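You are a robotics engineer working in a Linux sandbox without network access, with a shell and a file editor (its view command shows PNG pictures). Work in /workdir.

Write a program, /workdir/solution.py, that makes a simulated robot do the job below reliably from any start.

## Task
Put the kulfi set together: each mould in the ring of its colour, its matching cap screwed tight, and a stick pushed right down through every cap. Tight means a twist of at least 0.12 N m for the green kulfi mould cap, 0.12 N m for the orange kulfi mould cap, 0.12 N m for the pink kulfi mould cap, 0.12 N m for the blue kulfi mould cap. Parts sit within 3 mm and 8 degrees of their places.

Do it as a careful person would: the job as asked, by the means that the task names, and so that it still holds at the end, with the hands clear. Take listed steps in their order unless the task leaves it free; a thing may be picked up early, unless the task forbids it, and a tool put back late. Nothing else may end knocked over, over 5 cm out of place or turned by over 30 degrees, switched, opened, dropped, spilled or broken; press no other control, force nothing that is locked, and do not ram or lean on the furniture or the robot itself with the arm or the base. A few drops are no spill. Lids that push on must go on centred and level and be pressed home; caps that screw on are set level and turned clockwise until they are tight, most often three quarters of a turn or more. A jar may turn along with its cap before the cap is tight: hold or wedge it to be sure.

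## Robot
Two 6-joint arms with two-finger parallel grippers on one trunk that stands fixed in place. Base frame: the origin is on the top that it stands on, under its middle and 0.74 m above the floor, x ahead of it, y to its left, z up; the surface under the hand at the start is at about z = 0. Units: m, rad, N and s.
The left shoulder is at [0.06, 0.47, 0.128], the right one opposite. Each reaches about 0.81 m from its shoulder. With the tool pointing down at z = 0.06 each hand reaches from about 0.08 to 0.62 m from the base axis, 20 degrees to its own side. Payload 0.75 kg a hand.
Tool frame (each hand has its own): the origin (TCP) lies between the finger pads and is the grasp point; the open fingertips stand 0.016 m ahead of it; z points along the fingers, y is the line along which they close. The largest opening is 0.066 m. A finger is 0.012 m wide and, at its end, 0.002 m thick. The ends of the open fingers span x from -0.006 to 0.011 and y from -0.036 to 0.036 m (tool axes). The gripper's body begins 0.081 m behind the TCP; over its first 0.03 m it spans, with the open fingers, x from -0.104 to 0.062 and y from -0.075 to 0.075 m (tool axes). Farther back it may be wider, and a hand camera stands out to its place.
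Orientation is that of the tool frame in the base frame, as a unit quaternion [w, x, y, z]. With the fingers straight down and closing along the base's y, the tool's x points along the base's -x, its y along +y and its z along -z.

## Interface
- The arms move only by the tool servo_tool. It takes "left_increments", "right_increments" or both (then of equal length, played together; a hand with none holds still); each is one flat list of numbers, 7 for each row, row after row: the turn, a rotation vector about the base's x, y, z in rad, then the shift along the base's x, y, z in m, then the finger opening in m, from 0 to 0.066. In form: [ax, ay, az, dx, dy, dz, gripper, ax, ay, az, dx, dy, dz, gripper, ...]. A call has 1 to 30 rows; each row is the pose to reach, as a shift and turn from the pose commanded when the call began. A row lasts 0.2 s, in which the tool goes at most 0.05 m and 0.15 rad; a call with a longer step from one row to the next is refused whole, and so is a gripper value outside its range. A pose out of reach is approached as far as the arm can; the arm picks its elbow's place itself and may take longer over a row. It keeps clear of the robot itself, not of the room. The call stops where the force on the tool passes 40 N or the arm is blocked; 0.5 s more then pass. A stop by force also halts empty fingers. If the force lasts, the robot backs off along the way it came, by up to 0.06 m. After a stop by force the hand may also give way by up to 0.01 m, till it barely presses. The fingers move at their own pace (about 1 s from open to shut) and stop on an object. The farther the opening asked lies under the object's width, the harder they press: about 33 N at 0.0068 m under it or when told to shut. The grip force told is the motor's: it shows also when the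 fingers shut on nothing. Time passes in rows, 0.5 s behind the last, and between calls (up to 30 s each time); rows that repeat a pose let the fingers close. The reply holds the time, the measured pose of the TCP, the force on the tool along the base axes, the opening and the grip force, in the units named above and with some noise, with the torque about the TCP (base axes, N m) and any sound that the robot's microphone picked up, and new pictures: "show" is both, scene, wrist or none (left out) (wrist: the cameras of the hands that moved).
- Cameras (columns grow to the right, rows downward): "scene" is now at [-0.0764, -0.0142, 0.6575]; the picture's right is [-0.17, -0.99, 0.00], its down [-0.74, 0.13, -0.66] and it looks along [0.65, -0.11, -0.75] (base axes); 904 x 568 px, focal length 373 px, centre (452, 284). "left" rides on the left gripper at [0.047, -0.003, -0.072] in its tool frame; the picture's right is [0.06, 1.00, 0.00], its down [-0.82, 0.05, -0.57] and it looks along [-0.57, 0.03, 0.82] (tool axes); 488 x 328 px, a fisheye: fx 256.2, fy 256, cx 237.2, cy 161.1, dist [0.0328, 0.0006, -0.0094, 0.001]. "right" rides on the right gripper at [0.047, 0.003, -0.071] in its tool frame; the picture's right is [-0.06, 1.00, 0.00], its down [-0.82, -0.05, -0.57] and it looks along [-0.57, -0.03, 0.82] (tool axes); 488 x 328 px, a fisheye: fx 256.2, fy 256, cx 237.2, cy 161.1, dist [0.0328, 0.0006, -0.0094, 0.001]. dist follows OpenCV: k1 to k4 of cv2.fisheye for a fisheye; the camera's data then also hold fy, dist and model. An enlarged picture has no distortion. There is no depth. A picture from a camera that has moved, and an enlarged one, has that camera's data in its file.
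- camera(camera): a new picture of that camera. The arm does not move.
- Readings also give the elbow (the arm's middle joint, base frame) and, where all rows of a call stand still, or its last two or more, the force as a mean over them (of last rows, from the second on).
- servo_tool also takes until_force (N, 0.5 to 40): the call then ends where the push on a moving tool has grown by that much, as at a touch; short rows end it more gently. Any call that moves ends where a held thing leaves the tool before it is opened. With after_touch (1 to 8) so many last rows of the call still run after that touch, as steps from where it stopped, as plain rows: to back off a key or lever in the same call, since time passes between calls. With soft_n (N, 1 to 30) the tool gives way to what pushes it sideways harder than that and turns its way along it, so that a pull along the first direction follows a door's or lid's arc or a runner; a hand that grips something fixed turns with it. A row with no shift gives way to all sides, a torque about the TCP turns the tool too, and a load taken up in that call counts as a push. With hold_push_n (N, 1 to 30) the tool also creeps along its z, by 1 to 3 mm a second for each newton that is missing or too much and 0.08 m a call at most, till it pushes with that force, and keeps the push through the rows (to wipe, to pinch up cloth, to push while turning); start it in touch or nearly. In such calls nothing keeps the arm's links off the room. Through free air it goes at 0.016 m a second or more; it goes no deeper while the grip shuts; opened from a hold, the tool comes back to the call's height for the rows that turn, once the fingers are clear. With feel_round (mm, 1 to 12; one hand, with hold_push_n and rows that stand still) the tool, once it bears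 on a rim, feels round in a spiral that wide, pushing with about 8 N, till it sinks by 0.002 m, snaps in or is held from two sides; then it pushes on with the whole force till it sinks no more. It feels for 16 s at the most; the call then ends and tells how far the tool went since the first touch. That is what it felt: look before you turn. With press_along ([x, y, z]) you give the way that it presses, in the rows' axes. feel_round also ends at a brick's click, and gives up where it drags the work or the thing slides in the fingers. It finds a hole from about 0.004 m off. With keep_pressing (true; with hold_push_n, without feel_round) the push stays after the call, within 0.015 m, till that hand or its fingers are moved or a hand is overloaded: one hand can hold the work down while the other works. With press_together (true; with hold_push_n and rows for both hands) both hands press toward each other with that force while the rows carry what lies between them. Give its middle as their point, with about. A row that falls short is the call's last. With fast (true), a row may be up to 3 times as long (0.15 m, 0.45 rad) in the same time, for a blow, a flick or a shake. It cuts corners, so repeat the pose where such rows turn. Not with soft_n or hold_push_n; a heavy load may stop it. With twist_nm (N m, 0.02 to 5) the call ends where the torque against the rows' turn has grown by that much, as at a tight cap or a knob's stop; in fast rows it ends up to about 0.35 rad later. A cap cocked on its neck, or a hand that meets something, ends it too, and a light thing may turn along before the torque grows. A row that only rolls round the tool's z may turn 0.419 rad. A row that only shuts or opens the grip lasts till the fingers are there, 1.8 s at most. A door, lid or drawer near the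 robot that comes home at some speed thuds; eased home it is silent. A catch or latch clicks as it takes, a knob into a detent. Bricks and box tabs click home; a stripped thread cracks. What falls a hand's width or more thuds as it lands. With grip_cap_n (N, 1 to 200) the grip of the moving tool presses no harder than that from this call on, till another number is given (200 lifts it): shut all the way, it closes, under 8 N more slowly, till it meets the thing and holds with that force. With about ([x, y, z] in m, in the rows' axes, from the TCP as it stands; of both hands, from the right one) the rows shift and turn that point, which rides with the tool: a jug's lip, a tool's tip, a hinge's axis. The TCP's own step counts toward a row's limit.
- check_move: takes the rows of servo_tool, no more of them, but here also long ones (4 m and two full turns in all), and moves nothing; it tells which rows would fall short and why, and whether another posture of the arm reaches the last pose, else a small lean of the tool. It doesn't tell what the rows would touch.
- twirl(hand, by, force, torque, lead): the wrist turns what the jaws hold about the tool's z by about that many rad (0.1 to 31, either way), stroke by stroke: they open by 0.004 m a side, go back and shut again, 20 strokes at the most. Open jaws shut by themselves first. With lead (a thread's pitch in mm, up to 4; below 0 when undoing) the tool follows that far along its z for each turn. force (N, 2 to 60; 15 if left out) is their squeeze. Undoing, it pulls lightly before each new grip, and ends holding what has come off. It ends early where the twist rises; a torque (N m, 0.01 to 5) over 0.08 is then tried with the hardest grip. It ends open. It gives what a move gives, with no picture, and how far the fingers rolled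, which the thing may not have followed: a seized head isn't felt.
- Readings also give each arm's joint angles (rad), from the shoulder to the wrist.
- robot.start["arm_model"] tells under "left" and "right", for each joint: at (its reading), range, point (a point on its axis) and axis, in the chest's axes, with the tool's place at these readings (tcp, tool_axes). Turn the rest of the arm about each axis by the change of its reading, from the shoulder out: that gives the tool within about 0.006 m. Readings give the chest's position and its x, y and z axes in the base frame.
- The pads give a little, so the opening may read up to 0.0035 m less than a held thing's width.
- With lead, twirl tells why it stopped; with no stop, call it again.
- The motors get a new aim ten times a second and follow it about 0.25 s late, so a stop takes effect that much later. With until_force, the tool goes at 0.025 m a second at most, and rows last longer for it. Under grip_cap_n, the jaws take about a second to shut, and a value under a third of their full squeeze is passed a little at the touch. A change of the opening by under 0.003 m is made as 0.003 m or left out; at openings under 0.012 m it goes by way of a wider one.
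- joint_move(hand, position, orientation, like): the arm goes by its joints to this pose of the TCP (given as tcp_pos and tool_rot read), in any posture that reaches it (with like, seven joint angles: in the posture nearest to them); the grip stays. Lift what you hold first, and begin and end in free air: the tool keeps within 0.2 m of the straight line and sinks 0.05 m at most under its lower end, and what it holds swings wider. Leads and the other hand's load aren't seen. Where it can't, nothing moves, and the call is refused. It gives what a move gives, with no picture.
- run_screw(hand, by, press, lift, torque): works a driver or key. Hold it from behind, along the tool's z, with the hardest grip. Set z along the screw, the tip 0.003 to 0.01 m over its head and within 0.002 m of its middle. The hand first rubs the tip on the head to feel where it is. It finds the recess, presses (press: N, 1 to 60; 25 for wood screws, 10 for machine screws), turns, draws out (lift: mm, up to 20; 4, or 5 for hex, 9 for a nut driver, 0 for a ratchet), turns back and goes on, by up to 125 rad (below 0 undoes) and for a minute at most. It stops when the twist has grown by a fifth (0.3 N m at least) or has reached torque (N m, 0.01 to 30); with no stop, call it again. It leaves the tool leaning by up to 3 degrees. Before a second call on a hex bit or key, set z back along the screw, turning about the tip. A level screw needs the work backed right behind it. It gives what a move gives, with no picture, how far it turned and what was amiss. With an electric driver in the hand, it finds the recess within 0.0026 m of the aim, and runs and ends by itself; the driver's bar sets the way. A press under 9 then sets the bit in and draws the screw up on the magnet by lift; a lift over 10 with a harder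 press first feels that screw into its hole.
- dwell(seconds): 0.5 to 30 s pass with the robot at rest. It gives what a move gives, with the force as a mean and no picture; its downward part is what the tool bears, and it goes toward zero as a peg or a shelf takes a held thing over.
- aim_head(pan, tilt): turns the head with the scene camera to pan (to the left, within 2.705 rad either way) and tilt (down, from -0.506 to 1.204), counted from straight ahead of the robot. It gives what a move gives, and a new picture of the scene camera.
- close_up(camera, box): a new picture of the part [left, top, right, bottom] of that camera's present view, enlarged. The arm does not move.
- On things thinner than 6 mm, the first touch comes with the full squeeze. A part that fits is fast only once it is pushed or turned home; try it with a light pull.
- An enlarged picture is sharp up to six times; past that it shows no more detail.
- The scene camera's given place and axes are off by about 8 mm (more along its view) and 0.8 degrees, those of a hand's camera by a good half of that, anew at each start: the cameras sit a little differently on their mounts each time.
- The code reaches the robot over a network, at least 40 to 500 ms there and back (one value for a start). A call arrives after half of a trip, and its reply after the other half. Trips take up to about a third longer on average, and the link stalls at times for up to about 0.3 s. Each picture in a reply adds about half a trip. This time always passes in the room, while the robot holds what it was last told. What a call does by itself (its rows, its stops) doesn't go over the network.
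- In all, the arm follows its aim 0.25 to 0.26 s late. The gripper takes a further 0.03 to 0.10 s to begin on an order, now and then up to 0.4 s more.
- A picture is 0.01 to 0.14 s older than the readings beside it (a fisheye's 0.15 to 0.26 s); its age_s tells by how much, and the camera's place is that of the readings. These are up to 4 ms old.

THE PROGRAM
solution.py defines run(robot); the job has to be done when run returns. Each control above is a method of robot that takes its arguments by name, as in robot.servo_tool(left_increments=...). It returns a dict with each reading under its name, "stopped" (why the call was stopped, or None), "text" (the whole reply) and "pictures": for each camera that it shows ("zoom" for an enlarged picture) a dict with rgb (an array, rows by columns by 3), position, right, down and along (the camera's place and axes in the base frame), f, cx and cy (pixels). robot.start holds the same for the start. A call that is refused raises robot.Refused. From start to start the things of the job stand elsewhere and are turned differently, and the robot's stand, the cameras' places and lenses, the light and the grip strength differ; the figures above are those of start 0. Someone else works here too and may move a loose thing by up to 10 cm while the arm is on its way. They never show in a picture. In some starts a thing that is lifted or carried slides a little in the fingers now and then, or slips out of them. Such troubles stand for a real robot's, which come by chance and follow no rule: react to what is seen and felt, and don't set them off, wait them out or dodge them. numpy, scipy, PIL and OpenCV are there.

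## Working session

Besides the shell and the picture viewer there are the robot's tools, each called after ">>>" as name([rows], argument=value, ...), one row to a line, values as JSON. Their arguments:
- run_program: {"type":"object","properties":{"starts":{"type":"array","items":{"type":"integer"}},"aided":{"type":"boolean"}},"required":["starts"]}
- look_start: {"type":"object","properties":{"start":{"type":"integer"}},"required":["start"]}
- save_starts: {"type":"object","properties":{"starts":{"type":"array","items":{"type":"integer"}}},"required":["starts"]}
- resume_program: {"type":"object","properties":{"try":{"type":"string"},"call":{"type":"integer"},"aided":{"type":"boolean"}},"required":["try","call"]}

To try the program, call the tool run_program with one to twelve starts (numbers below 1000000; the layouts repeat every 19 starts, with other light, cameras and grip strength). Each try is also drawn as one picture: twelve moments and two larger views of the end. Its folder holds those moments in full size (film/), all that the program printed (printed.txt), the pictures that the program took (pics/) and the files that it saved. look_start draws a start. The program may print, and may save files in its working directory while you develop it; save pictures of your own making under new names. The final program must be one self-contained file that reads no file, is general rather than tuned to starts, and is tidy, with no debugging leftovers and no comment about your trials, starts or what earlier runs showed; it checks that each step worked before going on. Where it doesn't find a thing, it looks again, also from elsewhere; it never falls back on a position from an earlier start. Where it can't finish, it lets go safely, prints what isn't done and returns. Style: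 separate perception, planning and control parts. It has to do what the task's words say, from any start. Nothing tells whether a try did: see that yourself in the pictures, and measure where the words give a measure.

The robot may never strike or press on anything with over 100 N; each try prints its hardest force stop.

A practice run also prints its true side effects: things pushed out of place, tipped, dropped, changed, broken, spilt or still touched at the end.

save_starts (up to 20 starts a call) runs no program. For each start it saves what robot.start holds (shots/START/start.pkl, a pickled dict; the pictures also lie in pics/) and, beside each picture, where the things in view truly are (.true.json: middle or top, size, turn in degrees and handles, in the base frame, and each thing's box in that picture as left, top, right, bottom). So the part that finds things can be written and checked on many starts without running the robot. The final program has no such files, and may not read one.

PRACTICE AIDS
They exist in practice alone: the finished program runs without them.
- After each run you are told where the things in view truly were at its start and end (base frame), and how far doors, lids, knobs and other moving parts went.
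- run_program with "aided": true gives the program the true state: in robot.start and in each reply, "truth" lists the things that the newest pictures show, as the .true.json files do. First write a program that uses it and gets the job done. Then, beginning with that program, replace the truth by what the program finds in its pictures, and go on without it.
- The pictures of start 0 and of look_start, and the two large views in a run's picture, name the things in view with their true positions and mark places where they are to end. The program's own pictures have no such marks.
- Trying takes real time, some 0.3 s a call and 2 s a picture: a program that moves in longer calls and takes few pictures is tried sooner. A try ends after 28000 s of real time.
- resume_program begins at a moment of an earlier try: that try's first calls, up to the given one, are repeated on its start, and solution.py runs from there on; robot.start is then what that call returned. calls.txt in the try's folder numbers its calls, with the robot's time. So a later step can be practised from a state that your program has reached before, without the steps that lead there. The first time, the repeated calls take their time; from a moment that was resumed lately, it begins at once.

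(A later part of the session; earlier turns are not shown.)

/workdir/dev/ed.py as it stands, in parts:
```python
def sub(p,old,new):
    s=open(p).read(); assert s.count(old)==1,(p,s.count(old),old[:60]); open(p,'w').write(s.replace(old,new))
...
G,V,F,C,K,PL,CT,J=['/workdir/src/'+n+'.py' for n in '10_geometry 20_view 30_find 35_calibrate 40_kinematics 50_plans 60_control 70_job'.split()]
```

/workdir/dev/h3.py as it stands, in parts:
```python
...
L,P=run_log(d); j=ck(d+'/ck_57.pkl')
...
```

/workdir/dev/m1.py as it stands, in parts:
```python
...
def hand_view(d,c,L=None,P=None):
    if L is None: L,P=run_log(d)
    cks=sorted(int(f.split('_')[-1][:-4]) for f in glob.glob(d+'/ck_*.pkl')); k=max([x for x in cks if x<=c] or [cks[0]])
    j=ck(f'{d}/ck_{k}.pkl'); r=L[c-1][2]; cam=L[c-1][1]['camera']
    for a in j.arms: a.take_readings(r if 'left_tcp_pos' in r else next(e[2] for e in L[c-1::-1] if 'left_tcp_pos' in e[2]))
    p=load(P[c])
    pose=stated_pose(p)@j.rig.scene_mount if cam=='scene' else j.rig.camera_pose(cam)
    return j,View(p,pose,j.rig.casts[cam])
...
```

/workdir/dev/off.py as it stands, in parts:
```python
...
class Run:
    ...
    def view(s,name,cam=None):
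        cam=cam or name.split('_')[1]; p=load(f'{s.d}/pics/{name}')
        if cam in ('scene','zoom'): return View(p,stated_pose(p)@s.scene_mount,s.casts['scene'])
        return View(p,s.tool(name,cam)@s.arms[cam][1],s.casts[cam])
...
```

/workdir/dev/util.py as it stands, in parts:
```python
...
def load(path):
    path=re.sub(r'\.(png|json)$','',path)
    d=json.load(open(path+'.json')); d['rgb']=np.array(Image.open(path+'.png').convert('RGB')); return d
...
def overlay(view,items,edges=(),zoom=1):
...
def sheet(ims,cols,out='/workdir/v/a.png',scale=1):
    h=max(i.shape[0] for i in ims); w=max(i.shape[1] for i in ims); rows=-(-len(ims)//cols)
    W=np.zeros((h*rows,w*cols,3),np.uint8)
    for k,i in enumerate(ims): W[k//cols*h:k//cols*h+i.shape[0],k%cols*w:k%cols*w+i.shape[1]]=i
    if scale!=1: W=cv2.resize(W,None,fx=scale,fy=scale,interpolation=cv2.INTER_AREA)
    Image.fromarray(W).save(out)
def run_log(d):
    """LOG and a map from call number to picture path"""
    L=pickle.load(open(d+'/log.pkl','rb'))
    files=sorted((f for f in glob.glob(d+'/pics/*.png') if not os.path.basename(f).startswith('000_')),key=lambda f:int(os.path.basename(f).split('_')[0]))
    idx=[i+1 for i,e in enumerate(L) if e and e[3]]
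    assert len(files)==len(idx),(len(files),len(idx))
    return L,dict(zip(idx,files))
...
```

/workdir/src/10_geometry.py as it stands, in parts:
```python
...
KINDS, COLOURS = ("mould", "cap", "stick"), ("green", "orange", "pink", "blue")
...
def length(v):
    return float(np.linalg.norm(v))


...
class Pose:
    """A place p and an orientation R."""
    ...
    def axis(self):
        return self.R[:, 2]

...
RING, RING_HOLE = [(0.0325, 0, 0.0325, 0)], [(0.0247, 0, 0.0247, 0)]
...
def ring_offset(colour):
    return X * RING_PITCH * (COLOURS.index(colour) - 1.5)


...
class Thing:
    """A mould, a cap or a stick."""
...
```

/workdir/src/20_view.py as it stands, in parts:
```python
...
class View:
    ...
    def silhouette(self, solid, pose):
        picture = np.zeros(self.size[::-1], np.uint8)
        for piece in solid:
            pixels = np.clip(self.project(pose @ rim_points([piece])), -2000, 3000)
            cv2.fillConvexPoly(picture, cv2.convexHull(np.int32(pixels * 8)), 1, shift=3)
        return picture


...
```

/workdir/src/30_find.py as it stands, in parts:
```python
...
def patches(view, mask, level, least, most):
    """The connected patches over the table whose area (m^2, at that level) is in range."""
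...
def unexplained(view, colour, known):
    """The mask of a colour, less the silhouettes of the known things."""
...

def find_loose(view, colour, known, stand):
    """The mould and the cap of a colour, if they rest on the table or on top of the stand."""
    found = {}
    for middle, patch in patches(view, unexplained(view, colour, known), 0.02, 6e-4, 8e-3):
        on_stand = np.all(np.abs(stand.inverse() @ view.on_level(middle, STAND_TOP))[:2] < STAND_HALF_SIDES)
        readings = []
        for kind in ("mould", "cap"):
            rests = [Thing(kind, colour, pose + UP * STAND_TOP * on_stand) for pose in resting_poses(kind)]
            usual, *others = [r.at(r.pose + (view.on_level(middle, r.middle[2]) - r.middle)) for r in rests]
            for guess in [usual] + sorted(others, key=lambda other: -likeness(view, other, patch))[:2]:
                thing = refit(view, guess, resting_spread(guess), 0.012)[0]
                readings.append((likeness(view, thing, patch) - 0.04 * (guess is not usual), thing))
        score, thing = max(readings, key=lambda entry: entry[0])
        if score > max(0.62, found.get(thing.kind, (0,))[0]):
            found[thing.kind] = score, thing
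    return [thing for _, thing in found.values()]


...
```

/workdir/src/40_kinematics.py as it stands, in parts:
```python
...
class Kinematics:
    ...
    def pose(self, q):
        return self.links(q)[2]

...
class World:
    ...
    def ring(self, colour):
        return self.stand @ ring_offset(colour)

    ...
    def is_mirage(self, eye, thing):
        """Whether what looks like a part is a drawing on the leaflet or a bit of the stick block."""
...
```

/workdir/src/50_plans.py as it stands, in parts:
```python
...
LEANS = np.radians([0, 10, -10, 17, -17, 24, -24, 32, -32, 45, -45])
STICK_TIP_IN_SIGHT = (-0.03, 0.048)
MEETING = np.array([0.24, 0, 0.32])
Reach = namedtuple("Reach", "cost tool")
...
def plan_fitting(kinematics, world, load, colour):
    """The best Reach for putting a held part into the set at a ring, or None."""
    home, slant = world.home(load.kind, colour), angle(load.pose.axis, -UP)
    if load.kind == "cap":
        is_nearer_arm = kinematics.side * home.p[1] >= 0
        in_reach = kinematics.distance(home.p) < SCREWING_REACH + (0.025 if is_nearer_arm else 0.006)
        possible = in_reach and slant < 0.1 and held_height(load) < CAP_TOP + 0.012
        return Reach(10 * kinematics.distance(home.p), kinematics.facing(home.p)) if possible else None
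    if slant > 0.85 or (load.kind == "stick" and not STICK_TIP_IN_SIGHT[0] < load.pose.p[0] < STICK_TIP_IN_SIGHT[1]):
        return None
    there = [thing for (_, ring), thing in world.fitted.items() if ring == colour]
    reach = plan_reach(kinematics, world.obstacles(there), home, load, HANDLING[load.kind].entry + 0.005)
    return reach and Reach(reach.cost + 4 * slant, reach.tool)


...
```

```bash
cd /workdir && cat src/60_control.py src/90_run.py
```

```text
# ======================================================================================
# Control: the arms and the cameras
# ======================================================================================


class Stopped(Setback):
    """A move ended early; the message is the robot's reason."""


class Arm:
    """One arm, driven in joint space with its calibration and its friction allowed for.

    The motors' aim has to lead the joints by their sag plus their friction in the direction of
    motion. So the aim is kept track of, and the lead that each way takes is learnt while moving.
    """

    SAG = np.array([0, -0.011, -0.011, 0, -0.002, 0])
    FRICTION = np.array([0.004, 0.011, 0.013, 0.004, 0.0035, 0.006])
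    STIFFNESS = np.array([43, 220, 165, 10, 37, 10])
    ONE_CALL_SWEEP = 2.18  # a stop on torque counts from its call's start, so a stroke must not be split

    def __init__(self, rig, name):
        self.rig, self.name = rig, name
        self.kinematics = Kinematics(1 if name == "left" else -1)
        self.signs = np.array([-1, 1, 1, -1, 1, -1]) if name == "left" else np.ones(6)
        self.offsets, self.friction = np.zeros(6), {1: self.FRICTION.copy(), -1: self.FRICTION.copy()}
        start = rig.reply
        model = start["arm_model"][name]
        tool = Pose(np.add(model["tcp"], start["chest position"]), squared_up(model["tool_axes"]))
        self.mount = tool.inverse() @ stated_pose(start["pictures"][name])
        self.opening, self.load, self.width = OPEN, None, 0.0
        self.take_readings(start)
        self.aim = self.kinematics.joints(self.reading) + self.SAG

    def take_readings(self, reply):
        self.encoders = np.delete(reply[self.name + "_joint angles"], 2) * self.signs
        self.reading = Pose(reply[self.name + "_tcp_pos"], self.kinematics.pose(self.encoders).R)
        self.gap = reply[self.name + "_finger_gap"]
        self.force = np.array(reply[self.name + "_force"])
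        self.torque = np.array(reply[self.name + "_wrist_torque"])

    @property
    def pose(self):
        """Where the tool truly is."""
        fk = self.kinematics.pose
        return fk(self.encoders + self.offsets) @ fk(self.encoders).inverse() @ self.reading

    @property
    def joints(self):
        return self.encoders + self.offsets

    @property
    def balls(self):
        return hand_balls(self.gap, self.load)

    @property
    def carried(self):
        """The held part where it is in the room."""
        return self.load.at(self.pose @ self.load.pose)

    @property
    def is_parked(self):
        return np.abs(self.joints - self.kinematics.rest()).max() < 0.15

    @property
    def is_holding(self):
        """Whether the shut fingers stand as far apart as the part that they took is thick."""
        return self.opening == 0 and abs(self.gap - self.width) < min(0.006, 0.7 * self.width)

    def aim_along(self, aims, pace=1.0, **options):
        """Send the motors' aim through these joint readings, at a share of full speed."""
        fk, rows, last = self.kinematics.pose, [], self.aim
        for aim in aims:
            probes = [fk(q) for q in np.linspace(last, aim, 9)]
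            steps = np.array([a.step_to(b) for a, b in zip(probes, probes[1:])]).reshape(-1, 2, 3)
            count = 8 * (np.linalg.norm(steps, axis=2) / (0.042, 0.135)).max() / pace
            rows += list(np.linspace(last, aim, 2 + int(count))[1:])
            last = aim
        for first in range(0, len(rows), 30):
            origin, flat = fk(self.aim), []
            for self.aim in rows[first:first + 30]:
                step = origin.step_to(fk(self.aim))
                flat += [*step[3:], *step[:3], self.opening]
            reply = self.rig.call("servo_tool", **{self.name + "_increments": [float(v) for v in flat]}, **options)
            if reply["stopped"] or "out of reach" in reply["text"]:
                self.aim = self.kinematics.joints(self.reading)
                raise Stopped(reply["stopped"] or f"the {self.name} arm fell short")

    def glide(self, waypoints, pace=1.0, most=1.2):
        """Move through joint waypoints; the lead is at most so many times the friction."""
        start = last = self.joints
        lead, aims = self.aim + self.offsets - last, []
        for q in waypoints:
            way = np.sign(q - last) * (np.abs(q - last) > 0.0008)
            friction = np.where(way > 0, self.friction[1], self.friction[-1])
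            kept = np.clip(way * (lead - self.SAG), 0.8 * friction, most * friction)
            lead, last = np.where(way == 0, lead, self.SAG + way * kept), q
            aims.append(q - self.offsets + lead)
        self.aim_along(aims, pace)
        lag = np.clip(way * (self.aim + self.offsets - self.joints - self.SAG), 0.3 * self.FRICTION, 2.2 * self.FRICTION)
        for sign, friction in self.friction.items():
            friction += 0.5 * (lag - friction) * (way == sign) * (sign * (self.joints - start) > 0.005)

    def fix_aim(self):
        """Name the motors' aim outright, since shifts and stops let it drift (in free air only)."""
        aim = self.kinematics.pose(self.aim)
        x, y, z, w = Rotation.from_matrix(aim.R).as_quat()
        self.rig.call("joint_move", hand=self.name, position=aim.p.tolist(), orientation=[w, x, y, z],
                      like=np.insert(self.aim * self.signs, 2, 0).tolist())

    def travel(self, goal, obstacles):
        """Go to a joint goal over the obstacles, slowing down at the end."""
        *corners, before, _ = [self.joints] + plan_route(self.kinematics, obstacles, self.joints, goal, self.balls)
        if np.allclose(before, goal):
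            before = corners.pop()
        reach = max(np.abs(goal - before).max(), 0.12)
        self.glide(corners[1:] + [before] + [goal + (before - goal) * left / reach for left in (0.1, 0.04, 0.01, 0)])
        self.fix_aim()

    def line(self, goal, step=0.012):
        """Move the tool along a straight line."""
        start = self.pose
        way = start.step_to(goal)
        count = 2 + int(max(length(way[:3]) / step, length(way[3:]) / 0.08))
        shares = np.r_[np.arange(1, count) / count, 1 - 0.3 / count, 1]
        self.glide([self.kinematics.joints(start.nudged(way * share)) for share in shares])

    def settle(self, goal, tolerance=0.0015, tries=4):
        for _ in range(tries):
            error = self.pose.step_to(goal)
            if length(error[:3]) < tolerance and length(error[3:]) < 8 * tolerance:
                break
            self.glide([self.kinematics.joints(goal)], most=2.5)
        return length(self.pose.p - goal.p)

    def nudge(self, lead, pace=1.0):
        """Aim so far ahead of where the joints are; those without a lead are held by their friction."""
        self.aim_along([self.encoders + self.SAG + lead], pace)

    def trim(self, point, target, tolerance=0.0008, tries=10):
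        """Bring a point that rides with the tool over a target, by the wrist alone."""
        boost = np.zeros(2)
        for _ in range(tries):
            error, before = (target - self.pose @ point)[:2], self.joints
            if length(error) < tolerance:
                break
            step = np.clip(np.linalg.solve(self.kinematics.jacobian(before, point)[:2, 3:5], error), -0.03, 0.03)
            way = np.sign(step) * (np.abs(step) > 0.0015)
            self.nudge(np.r_[0, 0, 0, step + way * (0.002 + boost), 0])
            boost = (boost + 0.0015) * (way * (self.joints - before)[3:5] < 0.001) * np.abs(way)
        return length((target - self.pose @ point)[:2])

    def sink(self, distance):
        """Lower (or raise) the tool by the shoulder alone, which keeps it from straying sideways."""
        way = 1 if distance > 0 else -1
        self.nudge(SHOULDER * (distance / self.kinematics.distance(self.pose.p) + way * self.friction[way][1]))

    def press(self, force):
        """Press straight down on what the tool touches, till the force reads about so much."""
        lever, push = self.kinematics.jacobian(self.joints, np.zeros(3))[2], 0.6 * force
        for _ in range(3):
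            self.nudge(SHOULDER * self.friction[1] * (force > 0) - push * lever / self.STIFFNESS, 0.3)
            if force < 20 or abs(self.force[2] - force) < 2:
                break
            push += np.clip(0.8 * (force - self.force[2]), -6, 6)

    def retreat(self, shift):
        """Move away by a shift, leaning where that is out of reach otherwise."""
        goal = self.pose + shift
        self.line(goal if self.kinematics.solve(goal) is not None else self.kinematics.leaned(goal, goal.p))

    def roll(self, to, **options):
        self.aim_along([np.r_[self.aim[:5], to - self.offsets[5]]], 1.1, **options)

    def grip(self, opening, force=None):
        if opening != self.opening or force:
            self.opening = opening
            self.aim_along([self.aim] * 2, **({"grip_cap_n": force} if force else {}))


class Rig:
    """The robot's two arms and three cameras."""

    def __init__(self, robot):
        self.robot, self.reply = robot, robot.start
        self.arms = {name: Arm(self, name) for name in ("left", "right")}
        self.lenses = dict(robot.start["pictures"])
        self.casts = {name: colour_cast(picture) for name, picture in self.lenses.items()}
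        self.scene_mount, self.head = Pose(), None

    def call(self, name, **arguments):
        try:
            reply = getattr(self.robot, name)(**arguments)
        except self.robot.Refused as refusal:
            raise Setback(f"{name} was refused: {refusal}") from None
        if "left_tcp_pos" in reply:
            for arm in self.arms.values():
                arm.take_readings(reply)
        return reply

    def other(self, arm):
        return self.arms["left" if arm.name == "right" else "right"]

    def aim_head(self, pan, tilt):
        if (pan, tilt) != self.head:
            self.head, self.lenses["scene"] = (pan, tilt), self.call("aim_head", pan=pan, tilt=tilt)["pictures"]["scene"]

    def camera_pose(self, camera):
        if camera == "scene":
            return stated_pose(self.lenses[camera]) @ self.scene_mount
        return self.arms[camera].pose @ self.arms[camera].mount

    def look(self, camera, points=None):
        """A new view; with points, one that is enlarged to just take them in."""
        if camera != "scene":
            self.call("dwell", seconds=0.5)
        if points is None:
            picture = self.call("camera", camera=camera)["pictures"][camera]
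        else:
            box = View(self.lenses[camera], self.camera_pose(camera)).box_around(points)
            picture = self.call("close_up", camera=camera, box=box)["pictures"]["zoom"]
        return View(picture, self.camera_pose(camera), self.casts[camera])



def run(robot):
    job = Job(robot)
    for stages in ((job.prepare, job.work), (job.finish,)):
        try:
            for stage in stages:
                stage()
        except Setback as setback:
            print(f"Stopped: {setback}")
    for kind, colour in job.undone():
        print(f"Not done: the {kind} at the {colour} ring")
    if not job.undone():
        print("The kulfi set is put together")
```

```bash
cd /workdir && sed -n 1,300p src/70_job.py
```

```text
# ======================================================================================
# The job: getting about and finding things
# ======================================================================================


class Surveyor:
    """Keeps the picture of the table up to date and moves the arms through it."""

    HEAD_PANS, HEAD_TILT = (-0.08, 0.5, -0.65), 0.97
    TOLERANCES = {"mould": 0.0045, "cap": 0.004, "stick": 0.007}

    def __init__(self, robot):
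        self.rig, self.world = Rig(robot), World()
        self.arms = list(self.rig.arms.values())

    def travel(self, arm, joints):
        other = self.rig.other(arm)
        arm.travel(joints, self.world.obstacles(table=True, balls=arm_balls(other.kinematics, other.joints, other.balls)))

    def move(self, arm, tool):
        self.travel(arm, arm.kinematics.joints(tool))

    def park(self, arm):
        if not arm.is_parked:
            self.travel(arm, arm.kinematics.rest())

    def park_both(self):
        for arm in self.arms:
            self.park(arm)

    def head_views(self):
        """Views of the table from the head, each another way, for as long as more are asked for."""
        for pan in self.HEAD_PANS:
            self.rig.aim_head(pan, self.HEAD_TILT)
            yield self.rig.look("scene")

    def hand_views(self):
        for arm in self.arms:
            for q in plan_search(arm.kinematics, self.world):
                self.travel(arm, q)
                yield self.rig.look(arm.name)
            self.park(arm)

    def stand_view(self):
        self.rig.aim_head(self.HEAD_PANS[0], self.HEAD_TILT)
        corners = np.array(list(itertools.product((-0.17, 0.17), (-0.05, 0.05), (-0.03, 0.13))))
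        return self.rig.look("scene", self.world.stand @ corners)

    def prepare(self):
        for arm in self.arms:
            arm.glide([np.r_[arm.joints[0], arm.kinematics.rest()[1:]]])
            self.park(arm)
        self.search_stand()
        self.search_parts(self.head_views())
        self.calibrate()

    def search_stand(self):
        stand = next(filter(None, map(find_stand, self.head_views())), None)
        if not stand:
            raise Setback("the stand is nowhere to be seen")
        self.world.move_stand(stand)

    def calibrate(self):
        """Let all three cameras see the stand, and so learn where the hands truly are."""
        rig, world, hands = self.rig, self.world, {}

        def sight(camera, view, joints=None):
            rough = Fit(view, stand_parts(), world.stand, spread(0.015, 0.008, 0.03, 0.1), 0.03)
            fit = Fit(view, stand_parts(), rough.pose, spread(0.02, 0.02, 0.1, 0.1), 0.005)
            return [Sighting(camera, view, fit, joints)] if fit.support > 0.4 else []

        sightings = sight("scene", self.stand_view())
        for arm in self.arms:
            views = []
            for q in plan_calibration(arm.kinematics, world):
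                self.travel(arm, q)
                views.append(rig.look(arm.name))
                sightings += sight(arm.name, views[-1], arm.kinematics.joints(arm.reading))
            self.park(arm)
            hands[arm.name] = arm.kinematics, arm.mount, views[0].rays(find_fingertips(views)) @ views[0].pose.R
        world.stand, rig.scene_mount, found = calibrate(sightings, world.stand, stated_pose(rig.lenses["scene"]), hands)
        for arm in self.arms:
            arm.offsets, arm.mount = found[arm.name]

    def track_stand(self):
        """Note where the stand is now; returns the view of it."""
        for _ in range(2):
            view = self.stand_view()
            fit = Fit(view, stand_parts(), self.world.stand, spread(0.01, 1e-6, 1e-6, 0.05), 0.008)
            if fit.support > 0.35:
                self.world.move_stand(fit.pose)
                return view
            self.search_stand()
        raise Setback("the stand is not clearly seen")

    def inspect(self, view, colour):
        """Bring what is noted of a ring into line with what is seen there; returns the kinds that are home."""
        world = self.world
        stack = find_stack(view, colour, world.home("mould", colour), world.home("cap", colour))
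        if stack is None:
            return [kind for kind in KINDS if (kind, colour) in world.fitted][:-1]
        world.note_stack(colour, stack)
        for kind in stack.keys() - {"cap"}:
            world.fitted[kind, colour].pose = world.home(kind, colour) + stack[kind]
        return [kind for kind, shift in stack.items() if length(shift) < self.TOLERANCES[kind]]

    def survey(self):
        """With the arms out of the way, check the set and find all that is not in it."""
        world = self.world
        self.park_both()
        view = self.track_stand()
        home = {(kind, colour) for colour in COLOURS for kind in self.inspect(view, colour)}
        world.done = {(kind, colour) for kind, colour in home if kind != "cap" or world.fitted[kind, colour].tight}
        self.search_parts(self.head_views())

    def search_parts(self, views):
        """Look through views until all parts are accounted for."""
        world, block = self.world, None
        world.loose = []
        for index, view in enumerate(views):
            if index == 0 or not world.leaflet:
                world.leaflet = find_leaflet(view, world.stand) or world.leaflet
            known = [*world.fitted.values(), *(arm.carried for arm in self.arms if arm.load)]
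            rings = [Thing("ring", colour, Pose(world.ring(colour)), RING) for colour in COLOURS]
            block = block or find_block(view)
            world.block = block or world.block
            found = find_standing_sticks(view, world.block) if world.block else []
            found += find_lying_sticks(view, known + found + world.loose)
            found += [thing for colour in COLOURS for thing in find_loose(view, colour, known + rings, world.stand)]
            for thing in found:
                if not world.is_mirage(view.pose.p, thing):
                    world.add(thing)
            if len(world.loose) + len(known) >= len(KINDS) * len(COLOURS):
                break
        self.park_both()


# ======================================================================================
# The job: handling the parts
# ======================================================================================


class Handler(Surveyor):
    """Picks parts up, passes them on and puts them down."""

    def check_load(self, arm, view=None):
        """Measure how the held part sits in the hand; it may have slid."""
        view, load = view or self.rig.look(arm.name), arm.load
        if not arm.is_holding:
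            raise Setback(f"the {load} has slipped out of the hand")
        pivot = (load.pose.inverse() @ (UP * 0.005))[2]
        loose = np.array([0.003, 0.0004, 0.004, 0.015, 0.08, 0.015])
        seen = confirm(view, arm.carried, loose, 0.008, pivot, arm.pose.R)
        if not seen:
            raise Setback(f"the {load} is not in the hand as it was")
        load.pose = arm.pose.inverse() @ seen

    def grasp(self, arm, thing, tool, loose, gate=0.012, spot=None):
        """Close in on a part along the tool's axis, correcting by sight, and grip it."""
        handling, planned = handling_at(thing.kind, spot), thing.at(thing.pose)
        arm.grip(handling.opening)
        self.move(arm, backed(tool, handling.standoff))
        for still_to_go in (0.45 * handling.standoff, 0):
            view = self.rig.look(arm.name)
            seen = confirm(view, short_of_top(view, thing), loose, gate)
            if not seen:
                raise Setback(f"the {thing} is not where it was")
            tool, thing.pose = above_table(seen @ thing.pose.inverse() @ tool, handling.opening), seen
            if length(thing.middle - planned.middle) > 0.03 or angle(seen.axis, planned.pose.axis) > 0.25:
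                raise Displaced(f"the {thing} is not as it seemed from afar")
            arm.line(backed(tool, still_to_go))
        arm.settle(tool, 0.002)
        load, arm.width = thing.at(arm.pose.inverse() @ thing.pose), handling.width
        arm.grip(0, handling.force)
        if not arm.is_holding:
            raise Setback(f"the fingers missed the {thing}")
        load.pose.p[1] -= load.middle[1]
        arm.load = load

    def release(self, arm):
        """Let go and back off."""
        handling, arm.load = HANDLING[arm.load.kind], None
        arm.grip(handling.opening)
        arm.retreat(-arm.pose.axis * handling.standoff)

    def pick_up(self, kind, colour):
        """Take a part off the table; the hands stay empty if it turns out to need another plan."""
        world = self.world
        if not any(thing.serves(kind, colour) for thing in world.loose):
            self.search_parts(itertools.chain(self.head_views(), self.hand_views()))
        things = [thing for thing in world.loose if thing.serves(kind, colour)]
        if not things:
            raise Setback(f"no {kind} for the {colour} ring is to be seen")
        for planner in (plan_pick, plan_relay_pick, plan_tight_pick):
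            picks = [(pick, thing) for thing in things for pick in [planner(self.arms, world, thing, colour)] if pick]
            if picks:
                break
        else:
            raise Setback(f"there is no way to get the {things[0]} to its ring")
        (_, arm, tool, spot), thing = min(picks, key=lambda e: e[0].cost + 10 * e[0].arm.kinematics.distance(e[1].middle))
        self.park(self.rig.other(arm))
        try:
            self.grasp(arm, thing, tool, resting_spread(thing), spot=spot)
        except Displaced:
            return
        except Setback:
            world.missed.append(tool)
            raise
        world.loose.remove(thing)
        arm.line(arm.pose + UP * LIFT)
        self.check_load(arm)

    def put_down(self, arm, rest):
        reach = plan_reach(arm.kinematics, self.world.obstacles(), rest, arm.load, LIFT)
        self.move(arm, reach.tool + UP * LIFT)
        self.check_load(arm)
        tool = aligned(reach.tool, arm.load, rest)
        arm.line(tool)
        arm.settle(tool, 0.002)
        self.world.loose.append(arm.load.at(rest))
        self.release(arm)

    def let_go(self, arm):
        """Open the hand low over a clear place, however the part sits in it."""
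        tool = plan_letting_go(arm.kinematics, self.world, arm.balls)
        if not tool:
            raise Setback(f"there is no room to put the {arm.load} down")
        self.park(self.rig.other(arm))
        self.move(arm, tool + UP * LIFT)
        arm.line(tool)
        self.release(arm)

    def hand_over(self, giver, taken):
        taker = self.rig.other(giver)
        tools = plan_handover(giver.kinematics, taker.kinematics, self.world, giver.load, taken)
        if not tools:
            return False
        self.move(giver, tools[0])
        self.check_load(giver)
        thing = giver.carried
        self.grasp(taker, thing, aligned(tools[1], taken, thing.pose), spread(0.008, 0.008, 0.02, 0.02), 0.02)
        self.release(giver)
        self.check_load(taker)
        self.park(giver)
        return True

    def pass_on(self, arm, colour):
        """Hand over, or else put down, a part that can't be fitted as it is held."""
        load = arm.load
        if load.kind == "stick" and held_height(load) > STICK_LENGTH / 2:
            load.pose = load.pose @ Pose(UP * STICK_LENGTH, yawed(0, math.pi))
        taking = can_hand_over(load) and plan_taking(self.rig.other(arm).kinematics, self.world, load, colour)
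        if taking and self.hand_over(arm, taking[1]):
            return
        relay = plan_relay(self.arms, arm, self.world, load, [load], colour)
        if relay:
            self.put_down(arm, relay[1])
        else:
            self.let_go(arm)
            self.survey()

    def fetch(self, kind, colour):
        """Get a part into a hand that can fit it at the ring of this colour: that arm and its Reach."""
        for _ in range(8):
            arm = next((arm for arm in self.arms if arm.load), None)
            if not arm:
                self.pick_up(kind, colour)
            elif not arm.load.serves(kind, colour):
                self.let_go(arm)
                self.survey()
            else:
                reach = plan_fitting(arm.kinematics, self.world, arm.load, colour)
                if reach:
                    self.park(self.rig.other(arm))
                    return arm, reach
                self.pass_on(arm, colour)
        raise Setback(f"the {kind} does not get to the {colour} ring")

    def back_off(self, arm):
        """Draw the hand back from what it was at, if the arm has the room and the reach for that."""
        obstacles, shift = self.world.obstacles(table=True), UP * 0.07 if arm.load else -arm.pose.axis * 0.05
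        now, then = (obstacles.clearance(arm_balls(arm.kinematics, q, arm.balls))
                     for q in (arm.joints, arm.kinematics.joints(arm.pose + shift)))
        if then > min(now - 0.01, 0.02):
            with contextlib.suppress(Setback):
                arm.retreat(shift)
        arm.fix_aim()

    def withdraw(self):
        """After a setback, bring both hands clear, keeping hold only of what is seen to be held."""
        self.rig.call("dwell", seconds=1.0)
        for arm in sorted(self.arms, key=lambda arm: bool(arm.load)):
            if not arm.is_holding:
                arm.load = None
            if not arm.load and arm.opening == 0:
                arm.grip(min(arm.gap + 0.02, OPEN))
            if not arm.is_parked:
                self.back_off(arm)
```

```bash
cd /workdir && sed -n 300,600p src/70_job.py
```

```text
                self.back_off(arm)
                self.park(arm)
        for arm in self.arms:
            if arm.load:
                try:
                    self.check_load(arm)
                except Setback:
                    self.let_go(arm)


# ======================================================================================
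# The job: putting the set together
# ======================================================================================


class Job(Handler):
    TRIES, SPARE_TRIES = 6, 24
    LIGHT_PRESS, FIRM_PRESS, TWISTS = 14, 29, (0.16, 0.16, 0.16, 0.16, 0.16, 0.14, 0.13, 0.13)

    def sight_ring(self, view, colour):
        """How far from its known place a ring is, as a hand's camera sees it."""
        shift = confirm_ring(view, self.world.stand, colour)
        if shift is None:
            raise Setback("the stand is not where it was")
        return shift

    def empty_hands(self):
        for arm in self.arms:
            if arm.load:
                self.let_go(arm)

    def nearest_arm(self, point):
        self.empty_hands()
        arm = min(self.arms, key=lambda arm: arm.kinematics.distance(point))
        self.park(self.rig.other(arm))
        return arm

    def drag_stand(self, colour, pull):
        """Slide the stand a little, with the shut fingers in one of its empty rings."""
        ring = self.world.ring(colour)
        arm = self.nearest_arm(ring)

        def tips_at(point):
            return arm.kinematics.leaned(arm.kinematics.facing(point + UP * FINGERTIP), point)

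        self.move(arm, plan_look(arm.kinematics, ring, 0, (0, 0, 0.1)))
        ring = ring + self.sight_ring(self.rig.look(arm.name), colour)
        arm.grip(0, 10)
        arm.line(tips_at(ring + UP * 0.015))
        arm.settle(tips_at(ring + UP * 0.012), 0.003)
        ring = ring - UP * 0.012
        end = ring + pull + unit(pull) * RING_SLACK
        for point in (ring, end):
            arm.line(tips_at(point), 0.006)
        trailing = unit(pull) * np.clip((end - arm.pose @ (UP * FINGERTIP)) @ unit(pull), 0, 0.02)
        for point in (end + trailing, ring + pull, ring + pull + UP * 0.05):
            arm.line(tips_at(point), 0.006)
        arm.grip(OPEN)
        self.park(arm)

    def bring_within_reach(self):
        """Slide the stand if a ring is too far from both arms for screwing a cap on there."""
        for _ in range(4):
            drag = plan_drag(self.arms, self.world)
            if not drag or any(arm.load for arm in self.arms):
                break
            self.drag_stand(*drag)
            self.survey()

    def seat_mould(self, colour):
        world, entry = self.world, HANDLING["mould"].entry
        arm, reach = self.fetch("mould", colour)
        self.move(arm, reach.tool + UP * entry)
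        view = self.rig.look(arm.name)
        self.check_load(arm, view)
        tool = aligned(reach.tool, arm.load, world.home("mould", colour) + self.sight_ring(view, colour))
        arm.line(tool + UP * (entry - 0.005))
        arm.line(tool + UP * 0.015)
        arm.settle(tool + UP * 0.012)
        arm.line(tool + UP * 0.001)
        if length(arm.pose.p - tool.p) > 0.007:
            raise Setback(f"the {arm.load} does not go down into its ring")
        world.fitted["mould", colour] = arm.load.at(world.home("mould", colour))
        self.release(arm)

    def sight_mouth(self, arm, colour):
        """Measure the held cap and its mould in one picture; returns the mouth as it lies to its ring."""
        mouth = self.world.home("mould", colour) @ (UP * MOUTH)
        self.move(arm, plan_look(arm.kinematics, mouth, -ROLL_LIMIT, (0.025, 0, 0.12)))
        view = self.rig.look(arm.name)
        self.check_load(arm, view)
        if not plan_fitting(arm.kinematics, self.world, arm.load, colour):
            raise Setback(f"the {arm.load} has tipped in the fingers")
        shift = self.sight_ring(view, colour)
        seen = find_opening(view, mouth + shift, MOUTH_HOLE)
        if seen is None:
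            raise Setback(f"the mouth of the {colour} mould is not in its place")
        return seen - shift

    def centre_cap(self, arm, colour):
        """Bring the held cap level and centred just over its mould; returns the middle of the mouth."""
        kinematics, mouth = arm.kinematics, self.sight_mouth(arm, colour)

        def above(height):
            tool = kinematics.facing(mouth + UP * height, 0, -ROLL_LIMIT)
            return kinematics.leaned(tool + -(tool.R @ arm.load.pose.p), tool.p)

        arm.line(above(0.013))
        arm.settle(above(0.008))
        mouth = mouth + self.sight_ring(self.rig.look(arm.name), colour)
        if length((arm.carried.pose.p - mouth) * LEVEL) > 0.003:
            arm.settle(above(0.007))
        if arm.trim(arm.load.pose.p, mouth) > 0.002 or not arm.is_holding:
            raise Setback(f"the {arm.load} does not come over its mould")
        return mouth

    def start_cap(self, colour):
        """Set a cap on its mould and give it the first turns; its thread takes hold at the touch."""
        arm, _ = self.fetch("cap", colour)
        mouth = self.centre_cap(arm, colour)
        cap = self.world.fitted["cap", colour] = arm.load.at(Pose(mouth - UP * 0.008))
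        try:
            arm.sink(arm.carried.pose.p[2] - cap.pose.p[2])
            arm.roll(ROLL_LIMIT)
            arm.press(0)
        finally:
            arm.load = None
            arm.grip(OPEN)
        self.twist_cap(arm, cap, self.LIGHT_PRESS, ROLL_LIMIT)
        cap.pose = cap.pose + -UP * 0.0015

    def twist_cap(self, arm, cap, force, sweep, **stop):
        """Press the fingertips on a cap's top and turn it clockwise; tells whether it took the twist.

        The press holds the mould against the stand, so that it does not just turn along.
        """
        kinematics, top = arm.kinematics, cap.pose @ (UP * CAP_TOP)

        def hover():
            return kinematics.leaned(kinematics.facing(top + UP * (FINGERTIP + 0.009), 0, arm.joints[5]), top)

        arm.line(hover())
        arm.fix_aim()
        if arm.settle(hover(), 0.003) > 0.006:
            raise Setback(f"the hand does not come clear of the {cap}")
        arm.opening = 0.036
        arm.roll(-sweep)
        arm.trim(UP * FINGERTIP, top, 0.001)
        arm.sink((arm.pose @ (UP * FINGERTIP) - top)[2] + 0.003)
        arm.press(force)
        if abs((arm.pose @ (UP * FINGERTIP) - top)[2]) > 0.008:
            raise Setback(f"the top of the {cap} is not felt where it should be")
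        try:
            arm.roll(sweep, **stop)
        except Stopped as reason:
            if "torque" not in str(reason):
                raise
            return True
        arm.press(0)
        return False

    def tighten_cap(self, colour):
        """Turn a cap until it has taken more than the twist asked for, twice running."""
        cap = self.world.fitted["cap", colour]
        arm = min(self.arms, key=lambda arm: length(arm.pose.p - cap.middle))
        if length(arm.pose.p - cap.middle) > 0.05:
            arm = self.nearest_arm(cap.middle)
            self.move(arm, plan_look(arm.kinematics, cap.middle, 0, (0, 0, 0.08)))
            cap.pose = Pose(self.sight_hole(self.rig.look(arm.name), cap) - UP * BOSS_TOP)
        strokes = (self.twist_cap(arm, cap, self.FIRM_PRESS, Arm.ONE_CALL_SWEEP, twist_nm=twist) for twist in self.TWISTS)
        cap.tight = any(first and second for first, second in itertools.pairwise(strokes))
        arm.retreat(UP * 0.06)
        arm.fix_aim()
        if not cap.tight:
            raise Setback(f"the {cap} does not get tight")

    def sight_hole(self, view, cap):
        hole = find_opening(view, cap.pose @ (UP * BOSS_TOP), BOSS_HOLE)
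        if hole is None:
            raise Setback(f"the {cap} is not where it was")
        return hole

    def aim_stick(self, arm, cap):
        """Measure the held stick and the hole of a cap in one picture; returns the hole's middle."""
        view = self.rig.look(arm.name, np.r_[cap.pose @ rim_points(CAP), arm.carried.pose @ rim_points(STICK)])
        self.check_load(arm, view)
        stick = find_stick_ends(view, arm.carried)
        if not stick:
            raise Setback("the stick is not in the hand as it was")
        arm.load.pose = arm.pose.inverse() @ stick
        if not plan_fitting(arm.kinematics, self.world, arm.load, cap.colour):
            raise Setback("the stick has tipped in the fingers")
        return self.sight_hole(view, cap)

    def thread_stick(self, arm, cap, tool):
        """Bring the tip of the held stick into the hole of a cap; returns the hole's middle."""
        def tip_at(point):
            return arm.kinematics.leaned(aligned(tool, arm.load, Pose(point)), point)

        aside = tool.R[:, 1] * 0.012 + tool.R[:, 0] * 0.25 * arm.load.pose.p[0] + UP * 0.016
        self.move(arm, tip_at(cap.pose @ (UP * BOSS_TOP) + aside))
        hole = self.aim_stick(arm, cap)
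        for _ in range(4):
            arm.line(tip_at(hole + aside))
            hole = self.aim_stick(arm, cap)
            arm.line(tip_at(hole + UP * 0.014))
            arm.settle(tip_at(hole + UP * 0.01), 0.002)
            arm.trim(arm.load.pose.p, hole, 0.001)
            arm.sink(arm.carried.pose.p[2] - hole[2] + 0.013)
            if arm.carried.pose.p[2] < hole[2] - 0.006:
                return hole
            arm.sink(-0.018)
        raise Setback(f"the stick does not go into the {cap}")

    def push_stick(self, arm, tool, hole):
        """Guide the held stick down through a cap's hole until it meets the mould's end, and let go."""
        try:
            for depth in STICK_DEPTH * np.array([0.3, 0.65, 0.96]):
                if arm.carried.pose.p[2] > hole[2] - depth:
                    arm.line(aligned(tool, arm.load, Pose(hole - UP * depth)), 0.008)
            arm.sink(arm.carried.pose.p[2] - hole[2] + STICK_DEPTH + 0.008)
            arm.press(0)
        finally:
            self.release(arm)

    def fit_mould(self, colour):
        amiss = self.world.fitted.pop(("mould", colour), None)
        if amiss:
            self.world.loose.append(amiss)
        self.seat_mould(colour)

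    def fit_cap(self, colour):
        if ("cap", colour) not in self.world.fitted:
            self.start_cap(colour)
        self.tighten_cap(colour)

    def fit_stick(self, colour):
        world = self.world
        stick = world.fitted.get(("stick", colour))
        if stick:
            arm = self.nearest_arm(stick.middle)
            reach = plan_regrip(arm.kinematics, world, stick)
            self.grasp(arm, stick, reach.tool, spread(0.004, 0.004, 0.01))
            hole = arm.carried.pose.p * LEVEL + UP * (HOME_HEIGHT["stick"] + STICK_DEPTH)
        else:
            arm, reach = self.fetch("stick", colour)
            hole = self.thread_stick(arm, world.fitted["cap", colour], reach.tool)
            world.note_stack(colour, KINDS)
        self.push_stick(arm, reach.tool, hole)

    def undone(self):
        return [step for step in itertools.product(KINDS, COLOURS) if step not in self.world.done]

    def next_step(self, tries):
        """The first step that can be taken; one that has failed twice waits for those at other rings."""
        due = [(kind, colour) for kind, colour in self.undone() if tries[kind, colour] < self.TRIES]
        ready = [(kind, colour) for kind, colour in due
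                 if all((earlier, colour) in self.world.fitted and (earlier, colour) not in due
                        for earlier in KINDS[:KINDS.index(kind)])]
        in_hand = [step for step in ready for arm in self.arms if arm.load and arm.load.serves(*step)]
        return min(in_hand or ready, key=lambda step: tries[step] // 2, default=None)

    def work(self):
        """Do the steps in their order, and look at everything afresh after each."""
        tries, troubled = Counter(), False
        for _ in range(len(KINDS) * len(COLOURS) + self.SPARE_TRIES):
            try:
                if troubled:
                    self.withdraw()
                self.survey()
                step = self.next_step(tries)
                if not step:
                    return
                tries[step] += 1
                self.bring_within_reach()
                {"mould": self.fit_mould, "cap": self.fit_cap, "stick": self.fit_stick}[step[0]](step[1])
                troubled = False
            except Setback as setback:
                print(f"Setback: {setback}")
                troubled = True

    def finish(self):
        """Put down whatever is still held and take the hands away."""
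        self.withdraw()
        self.empty_hands()
        self.park_both()
```

```bash
cd /workdir && cat dev/ed.py dev/m1.py && sed -n 1,80p dev/util.py && cat dev/w.py
```

```text
def sub(p,old,new):
    s=open(p).read(); assert s.count(old)==1,(p,s.count(old),old[:60]); open(p,'w').write(s.replace(old,new))
def between(p,a,b,new):
    s=open(p).read(); i=s.index(a); k=s.index(b,i); open(p,'w').write(s[:i]+new+s[k:])
G,V,F,C,K,PL,CT,J=['/workdir/src/'+n+'.py' for n in '10_geometry 20_view 30_find 35_calibrate 40_kinematics 50_plans 60_control 70_job'.split()]
exec(open('/workdir/dev/w.py').read())
def hand_view(d,c,L=None,P=None):
    if L is None: L,P=run_log(d)
    cks=sorted(int(f.split('_')[-1][:-4]) for f in glob.glob(d+'/ck_*.pkl')); k=max([x for x in cks if x<=c] or [cks[0]])
    j=ck(f'{d}/ck_{k}.pkl'); r=L[c-1][2]; cam=L[c-1][1]['camera']
    for a in j.arms: a.take_readings(r if 'left_tcp_pos' in r else next(e[2] for e in L[c-1::-1] if 'left_tcp_pos' in e[2]))
    p=load(P[c])
    pose=stated_pose(p)@j.rig.scene_mount if cam=='scene' else j.rig.camera_pose(cam)
    return j,View(p,pose,j.rig.casts[cam])
if __name__=='__main__':
    ims=[]
    for s,cs in ((145,(684,706,747)),(135,(758,750)),(143,(690,))):
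        d=f'/workdir/runs/032_start{s}'; L,P=run_log(d)
        for c in cs:
            j,v=hand_view(d,c,L,P); x0=150
            im=overlay(v,[],['wood'],3)[:600,x0*3:x0*3+480]; ims.append(im)
            hue=np.clip((v.hsv[...,0]-10)/40,0,1)*(v.hsv[...,1]>0.2)
            ims.append(cv2.resize(cv2.applyColorMap(np.uint8(hue*255),cv2.COLORMAP_JET)[...,::-1],None,fx=3,fy=3,interpolation=0)[:600,x0*3:x0*3+480])
            print(s,c,j.rig.casts)
    sheet(ims,4,scale=0.8)
import json, pickle, glob, os, sys, re
from PIL import Image
np.set_printoptions(suppress=True,linewidth=200,precision=4)
def load(path):
    path=re.sub(r'\.(png|json)$','',path)
    d=json.load(open(path+'.json')); d['rgb']=np.array(Image.open(path+'.png').convert('RGB')); return d
def q2R(q): return Rotation.from_quat([q[1],q[2],q[3],q[0]]).as_matrix()
def truth0(s):
    T={}
    for c in ('scene','left','right'):
        for t in json.load(open(f'/workdir/shots/{s%19}/pics/000_{c}.true.json'))['things']:
            if t['name']=='kulfi stick': T.setdefault('sticks',set()).add(tuple(t['centre']))
            else: T[t['name']]=t
    return T
def overlay(view,items,edges=(),zoom=1):
    im=np.ascontiguousarray(np.clip(view.rgb*255,0,255).astype(np.uint8))
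    im=cv2.resize(im,None,fx=zoom,fy=zoom,interpolation=cv2.INTER_CUBIC)
    for solid,pose in items:
        m=np.zeros(im.shape[:2],np.uint8)
        for piece in solid:
            px=(np.clip(view.project(pose@rim_points([piece],60)),-2000,3000)+0.5)*zoom-0.5
            cv2.fillConvexPoly(m,cv2.convexHull(np.int32(px*8)),1,shift=3)
        cv2.drawContours(im,cv2.findContours(m,cv2.RETR_LIST,cv2.CHAIN_APPROX_NONE)[0],-1,(255,255,0),1)
    for c in edges:
        px=np.int32((view.project(view.pose.p+view.edges(c)[0])+0.5)*zoom); px=px[(px>=0).all(1)&(px<im.shape[1::-1]).all(1)]
        im[px[:,1],px[:,0]]=(0,255,255)
    return im
def sheet(ims,cols,out='/workdir/v/a.png',scale=1):
    h=max(i.shape[0] for i in ims); w=max(i.shape[1] for i in ims); rows=-(-len(ims)//cols)
    W=np.zeros((h*rows,w*cols,3),np.uint8)
    for k,i in enumerate(ims): W[k//cols*h:k//cols*h+i.shape[0],k%cols*w:k%cols*w+i.shape[1]]=i
    if scale!=1: W=cv2.resize(W,None,fx=scale,fy=scale,interpolation=cv2.INTER_AREA)
    Image.fromarray(W).save(out)
def run_log(d):
    """LOG and a map from call number to picture path"""
    L=pickle.load(open(d+'/log.pkl','rb'))
    files=sorted((f for f in glob.glob(d+'/pics/*.png') if not os.path.basename(f).startswith('000_')),key=lambda f:int(os.path.basename(f).split('_')[0]))
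    idx=[i+1 for i,e in enumerate(L) if e and e[3]]
    assert len(files)==len(idx),(len(files),len(idx))
    return L,dict(zip(idx,files))
class _U(pickle.Unpickler):
    def persistent_load(self,n): return None if n=='ROBOT' else globals()[n]
def ck(path): return _U(open(path,'rb')).load()[0]
def view_of(j,path):
    p=load(path); cam=os.path.basename(path).split('_')[1][:-4]
    if cam=='zoom':
        cam='scene' if p['rgb'].shape[1]>600 or p['position'][0]<0.0 else min(('left','right'),key=lambda n:abs(p['position'][1]-(0.1 if n=='left' else -0.1)))
    return p,cam
import time
for f in sorted(__import__('glob').glob('/workdir/src/*.py'))+['/workdir/dev/util.py']: exec(open(f).read())
class FakeArm:
    def __init__(s,n): s.name=n; s.kinematics=Kinematics(1 if n=='left' else -1)
ARMS=[FakeArm('left'),FakeArm('right')]
def world_of(s):
    T=truth0(s); w=World(); st=T['kulfi stand']; w.stand=Pose([*st['centre'][:2],0.068],yawed(math.radians(st['yaw'])))
    if 'leaflet' in T: w.leaflet=Pose([*T['leaflet']['centre'][:2],0],yawed(math.radians(T['leaflet']['yaw']+90)))
    else: w.leaflet=Pose([st['centre'][0]+0.22,st['centre'][1],0])
    for c in COLOURS:
        w.loose.append(Thing('mould',c,resting_poses('mould')[0]+np.r_[T[f'{c} kulfi mould']['centre'][:2],0]))
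        w.loose.append(Thing('cap',c,Pose(np.r_[T[f'{c} kulfi mould cap']['centre'][:2],0])))
    feet=np.array([np.r_[p[:2],0] for p in T['sticks']])
    for f in feet: w.loose.append(Thing('stick','wood',Pose(f+UP*0.006)))
    row=np.linalg.svd(feet-feet.mean(0))[2][0]; w.block=Pose(feet.mean(0),yawed(math.atan2(row[1],row[0])))
    return w
def lean(load): a=load.pose.axis; return round(math.degrees(math.atan2(-a[0],-a[2])))
```

```bash
cd /workdir && sed -n 215,260p runs/034_start164/calls.txt | cut -c1-160; grep -n "Setback\|Stopped\|Not done" runs/034_start164/printed.txt | cut -c1-200
```

```text
215 439.1 s joint_move
216 440.4 s dwell
217 440.6 s camera
218 442.7 s servo_tool
219 443.6 s servo_tool
220 444.5 s servo_tool
221 446.1 s servo_tool
222 448.8 s servo_tool
223 452.9 s servo_tool
224 453.9 s joint_move
225 455.4 s aim_head
226 455.8 s close_up
227 457.1 s camera
228 466.1 s aim_head
229 466.4 s camera
230 474.7 s aim_head
231 475.0 s camera
232 480.9 s aim_head
233 481.3 s camera
234 488.2 s aim_head
235 488.6 s camera
236 497.6 s aim_head
237 497.9 s camera
238 506.4 s servo_tool
239 507.4 s joint_move
240 508.6 s dwell
241 508.8 s camera
242 512.3 s servo_tool
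243 513.2 s joint_move
244 514.4 s dwell
245 514.6 s camera
246 517.5 s servo_tool
247 518.4 s joint_move
248 519.6 s dwell
249 519.8 s camera
250 521.9 s servo_tool
251 522.8 s joint_move
252 525.7 s servo_tool
253 526.6 s joint_move
254 527.8 s dwell
255 528.0 s camera
256 531.9 s servo_tool
257 532.8 s joint_move
258 534.1 s dwell
259 534.3 s camera
260 537.7 s servo_tool
31:Setback: there is no way to get the green mould to its ring
44:Setback: there is no way to get the green mould to its ring
142:Setback: no mould for the pink ring is to be seen
157:Setback: no mould for the pink ring is to be seen
```

```bash
cd /workdir && cp -r src src_bak_ctx11 && cat > /tmp/e.py <<'EOF'
exec(open('/workdir/dev/ed.py').read())
sub(PL,'STICK_TIP_IN_SIGHT = (-0.03, 0.048)\n','''# Between which values of the tool's x the lower end of a held part leaves the camera a view of its place.
TIP_IN_SIGHT = {"mould": (-0.07, 0.053), "stick": (-0.03, 0.048)}
''')
sub(PL,'''    if slant > 0.85 or (load.kind == "stick" and not STICK_TIP_IN_SIGHT[0] < load.pose.p[0] < STICK_TIP_IN_SIGHT[1]):
''','''    if slant > 0.85 or not TIP_IN_SIGHT[load.kind][0] < load.pose.p[0] < TIP_IN_SIGHT[load.kind][1]:
''')
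sub(F,'''def find_loose(view, colour, known, stand):
    """The mould and the cap of a colour, if they rest on the table or on top of the stand."""
    found = {}
    for middle, patch in patches(view, unexplained(view, colour, known), 0.02, 6e-4, 8e-3):
''','''def without_paint(view, mask, ring):
    """A mask less the narrow paint of a ring of the stand, but with anything broader that lies across it."""
    size = int(0.014 * view.focal[0] / length(ring - view.pose.p)) // 2 * 2 + 1
    broad = cv2.morphologyEx(mask, cv2.MORPH_OPEN, cv2.getStructuringElement(cv2.MORPH_ELLIPSE, (size, size)))
    return np.where(cv2.dilate(view.silhouette(RING, Pose(ring)), np.ones((5, 5), np.uint8)), broad, mask)


def find_loose(view, colour, known, stand):
    """The mould and the cap of a colour, if they rest on the table or on top of the stand."""
    found, mask = {}, without_paint(view, unexplained(view, colour, known), stand @ ring_offset(colour))
    for middle, patch in patches(view, mask, 0.02, 6e-4, 8e-3):
''')
sub(J,'''            rings = [Thing("ring", colour, Pose(world.ring(colour)), RING) for colour in COLOURS]
''','')
sub(J,'find_loose(view, colour, known + rings, world.stand)','find_loose(view, colour, known, world.stand)')
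EOF
python /tmp/e.py && cat > dev/m2.py <<'EOF'
exec(open('/workdir/dev/m1.py').read().split("if __name__")[0])
d='/workdir/runs/034_start164'; L,P=run_log(d)
ims=[]
for c in (227,229,231,241,245,249,255,259):
    j,v=hand_view(d,c,L,P); w=j.world
    known=list(w.fitted.values())
    found=[t for col in COLOURS for t in find_loose(v,col,known,w.stand)]
    print(c,L[c-1][1]['camera'],[(str(t),t.middle.round(3),t.pose.axis.round(2),w.is_mirage(v.pose.p,t)) for t in found if t.kind=='mould' or t.middle[2]>0.03])
    ims.append(overlay(v,[(t.solid,t.pose) for t in found]))
sheet(ims[:4],2)
EOF
python dev/m2.py; grep -n "pink kulfi mould\b" -r runs/034_start164/*.txt | head
```

```text
227 scene [('green mould', array([0.425, 0.028, 0.024]), array([-0.97, -0.14, -0.2 ]), False), ('pink mould', array([ 0.247, -0.046,  0.091]), array([ 0.03, -1.  ,  0.08]), False), ('blue mould', array([ 0.416, -0.284,  0.041]), array([ 0.  , -0.01, -1.  ]), False)]
229 scene [('green mould', array([0.427, 0.026, 0.023]), array([-0.97, -0.11, -0.2 ]), False), ('pink mould', array([ 0.25 , -0.044,  0.09 ]), array([-0.05, -0.97,  0.23]), False), ('blue mould', array([ 0.42 , -0.285,  0.041]), array([ 0.  , -0.01, -1.  ]), False)]
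231 scene [('green mould', array([0.425, 0.031, 0.024]), array([-0.96, -0.16, -0.22]), False), ('pink mould', array([ 0.246, -0.044,  0.091]), array([-0.04, -0.98,  0.19]), False), ('blue mould', array([ 0.415, -0.282,  0.041]), array([ 0.01, -0.  , -1.  ]), False)]
241 left [('green mould', array([0.419, 0.018, 0.023]), array([-0.98,  0.2 , -0.04]), False), ('blue mould', array([ 0.421, -0.285,  0.039]), array([-0., -0., -1.]), False)]
245 left [('green mould', array([0.412, 0.014, 0.026]), array([-0.82,  0.55, -0.12]), False)]
249 left []
255 right [('green mould', array([0.418, 0.042, 0.024]), array([-0.88, -0.46, -0.15]), False), ('pink mould', array([ 0.251, -0.044,  0.091]), array([-0.07, -0.98,  0.21]), False), ('blue mould', array([ 0.418, -0.284,  0.04 ]), array([ 0.01, -0.  , -1.  ]), False)]
259 right [('green mould', array([0.406, 0.052, 0.023]), array([-0.67, -0.7 , -0.23]), False), ('blue mould', array([ 0.418, -0.284,  0.04 ]), array([-0.  ,  0.02, -1.  ]), False)]
```

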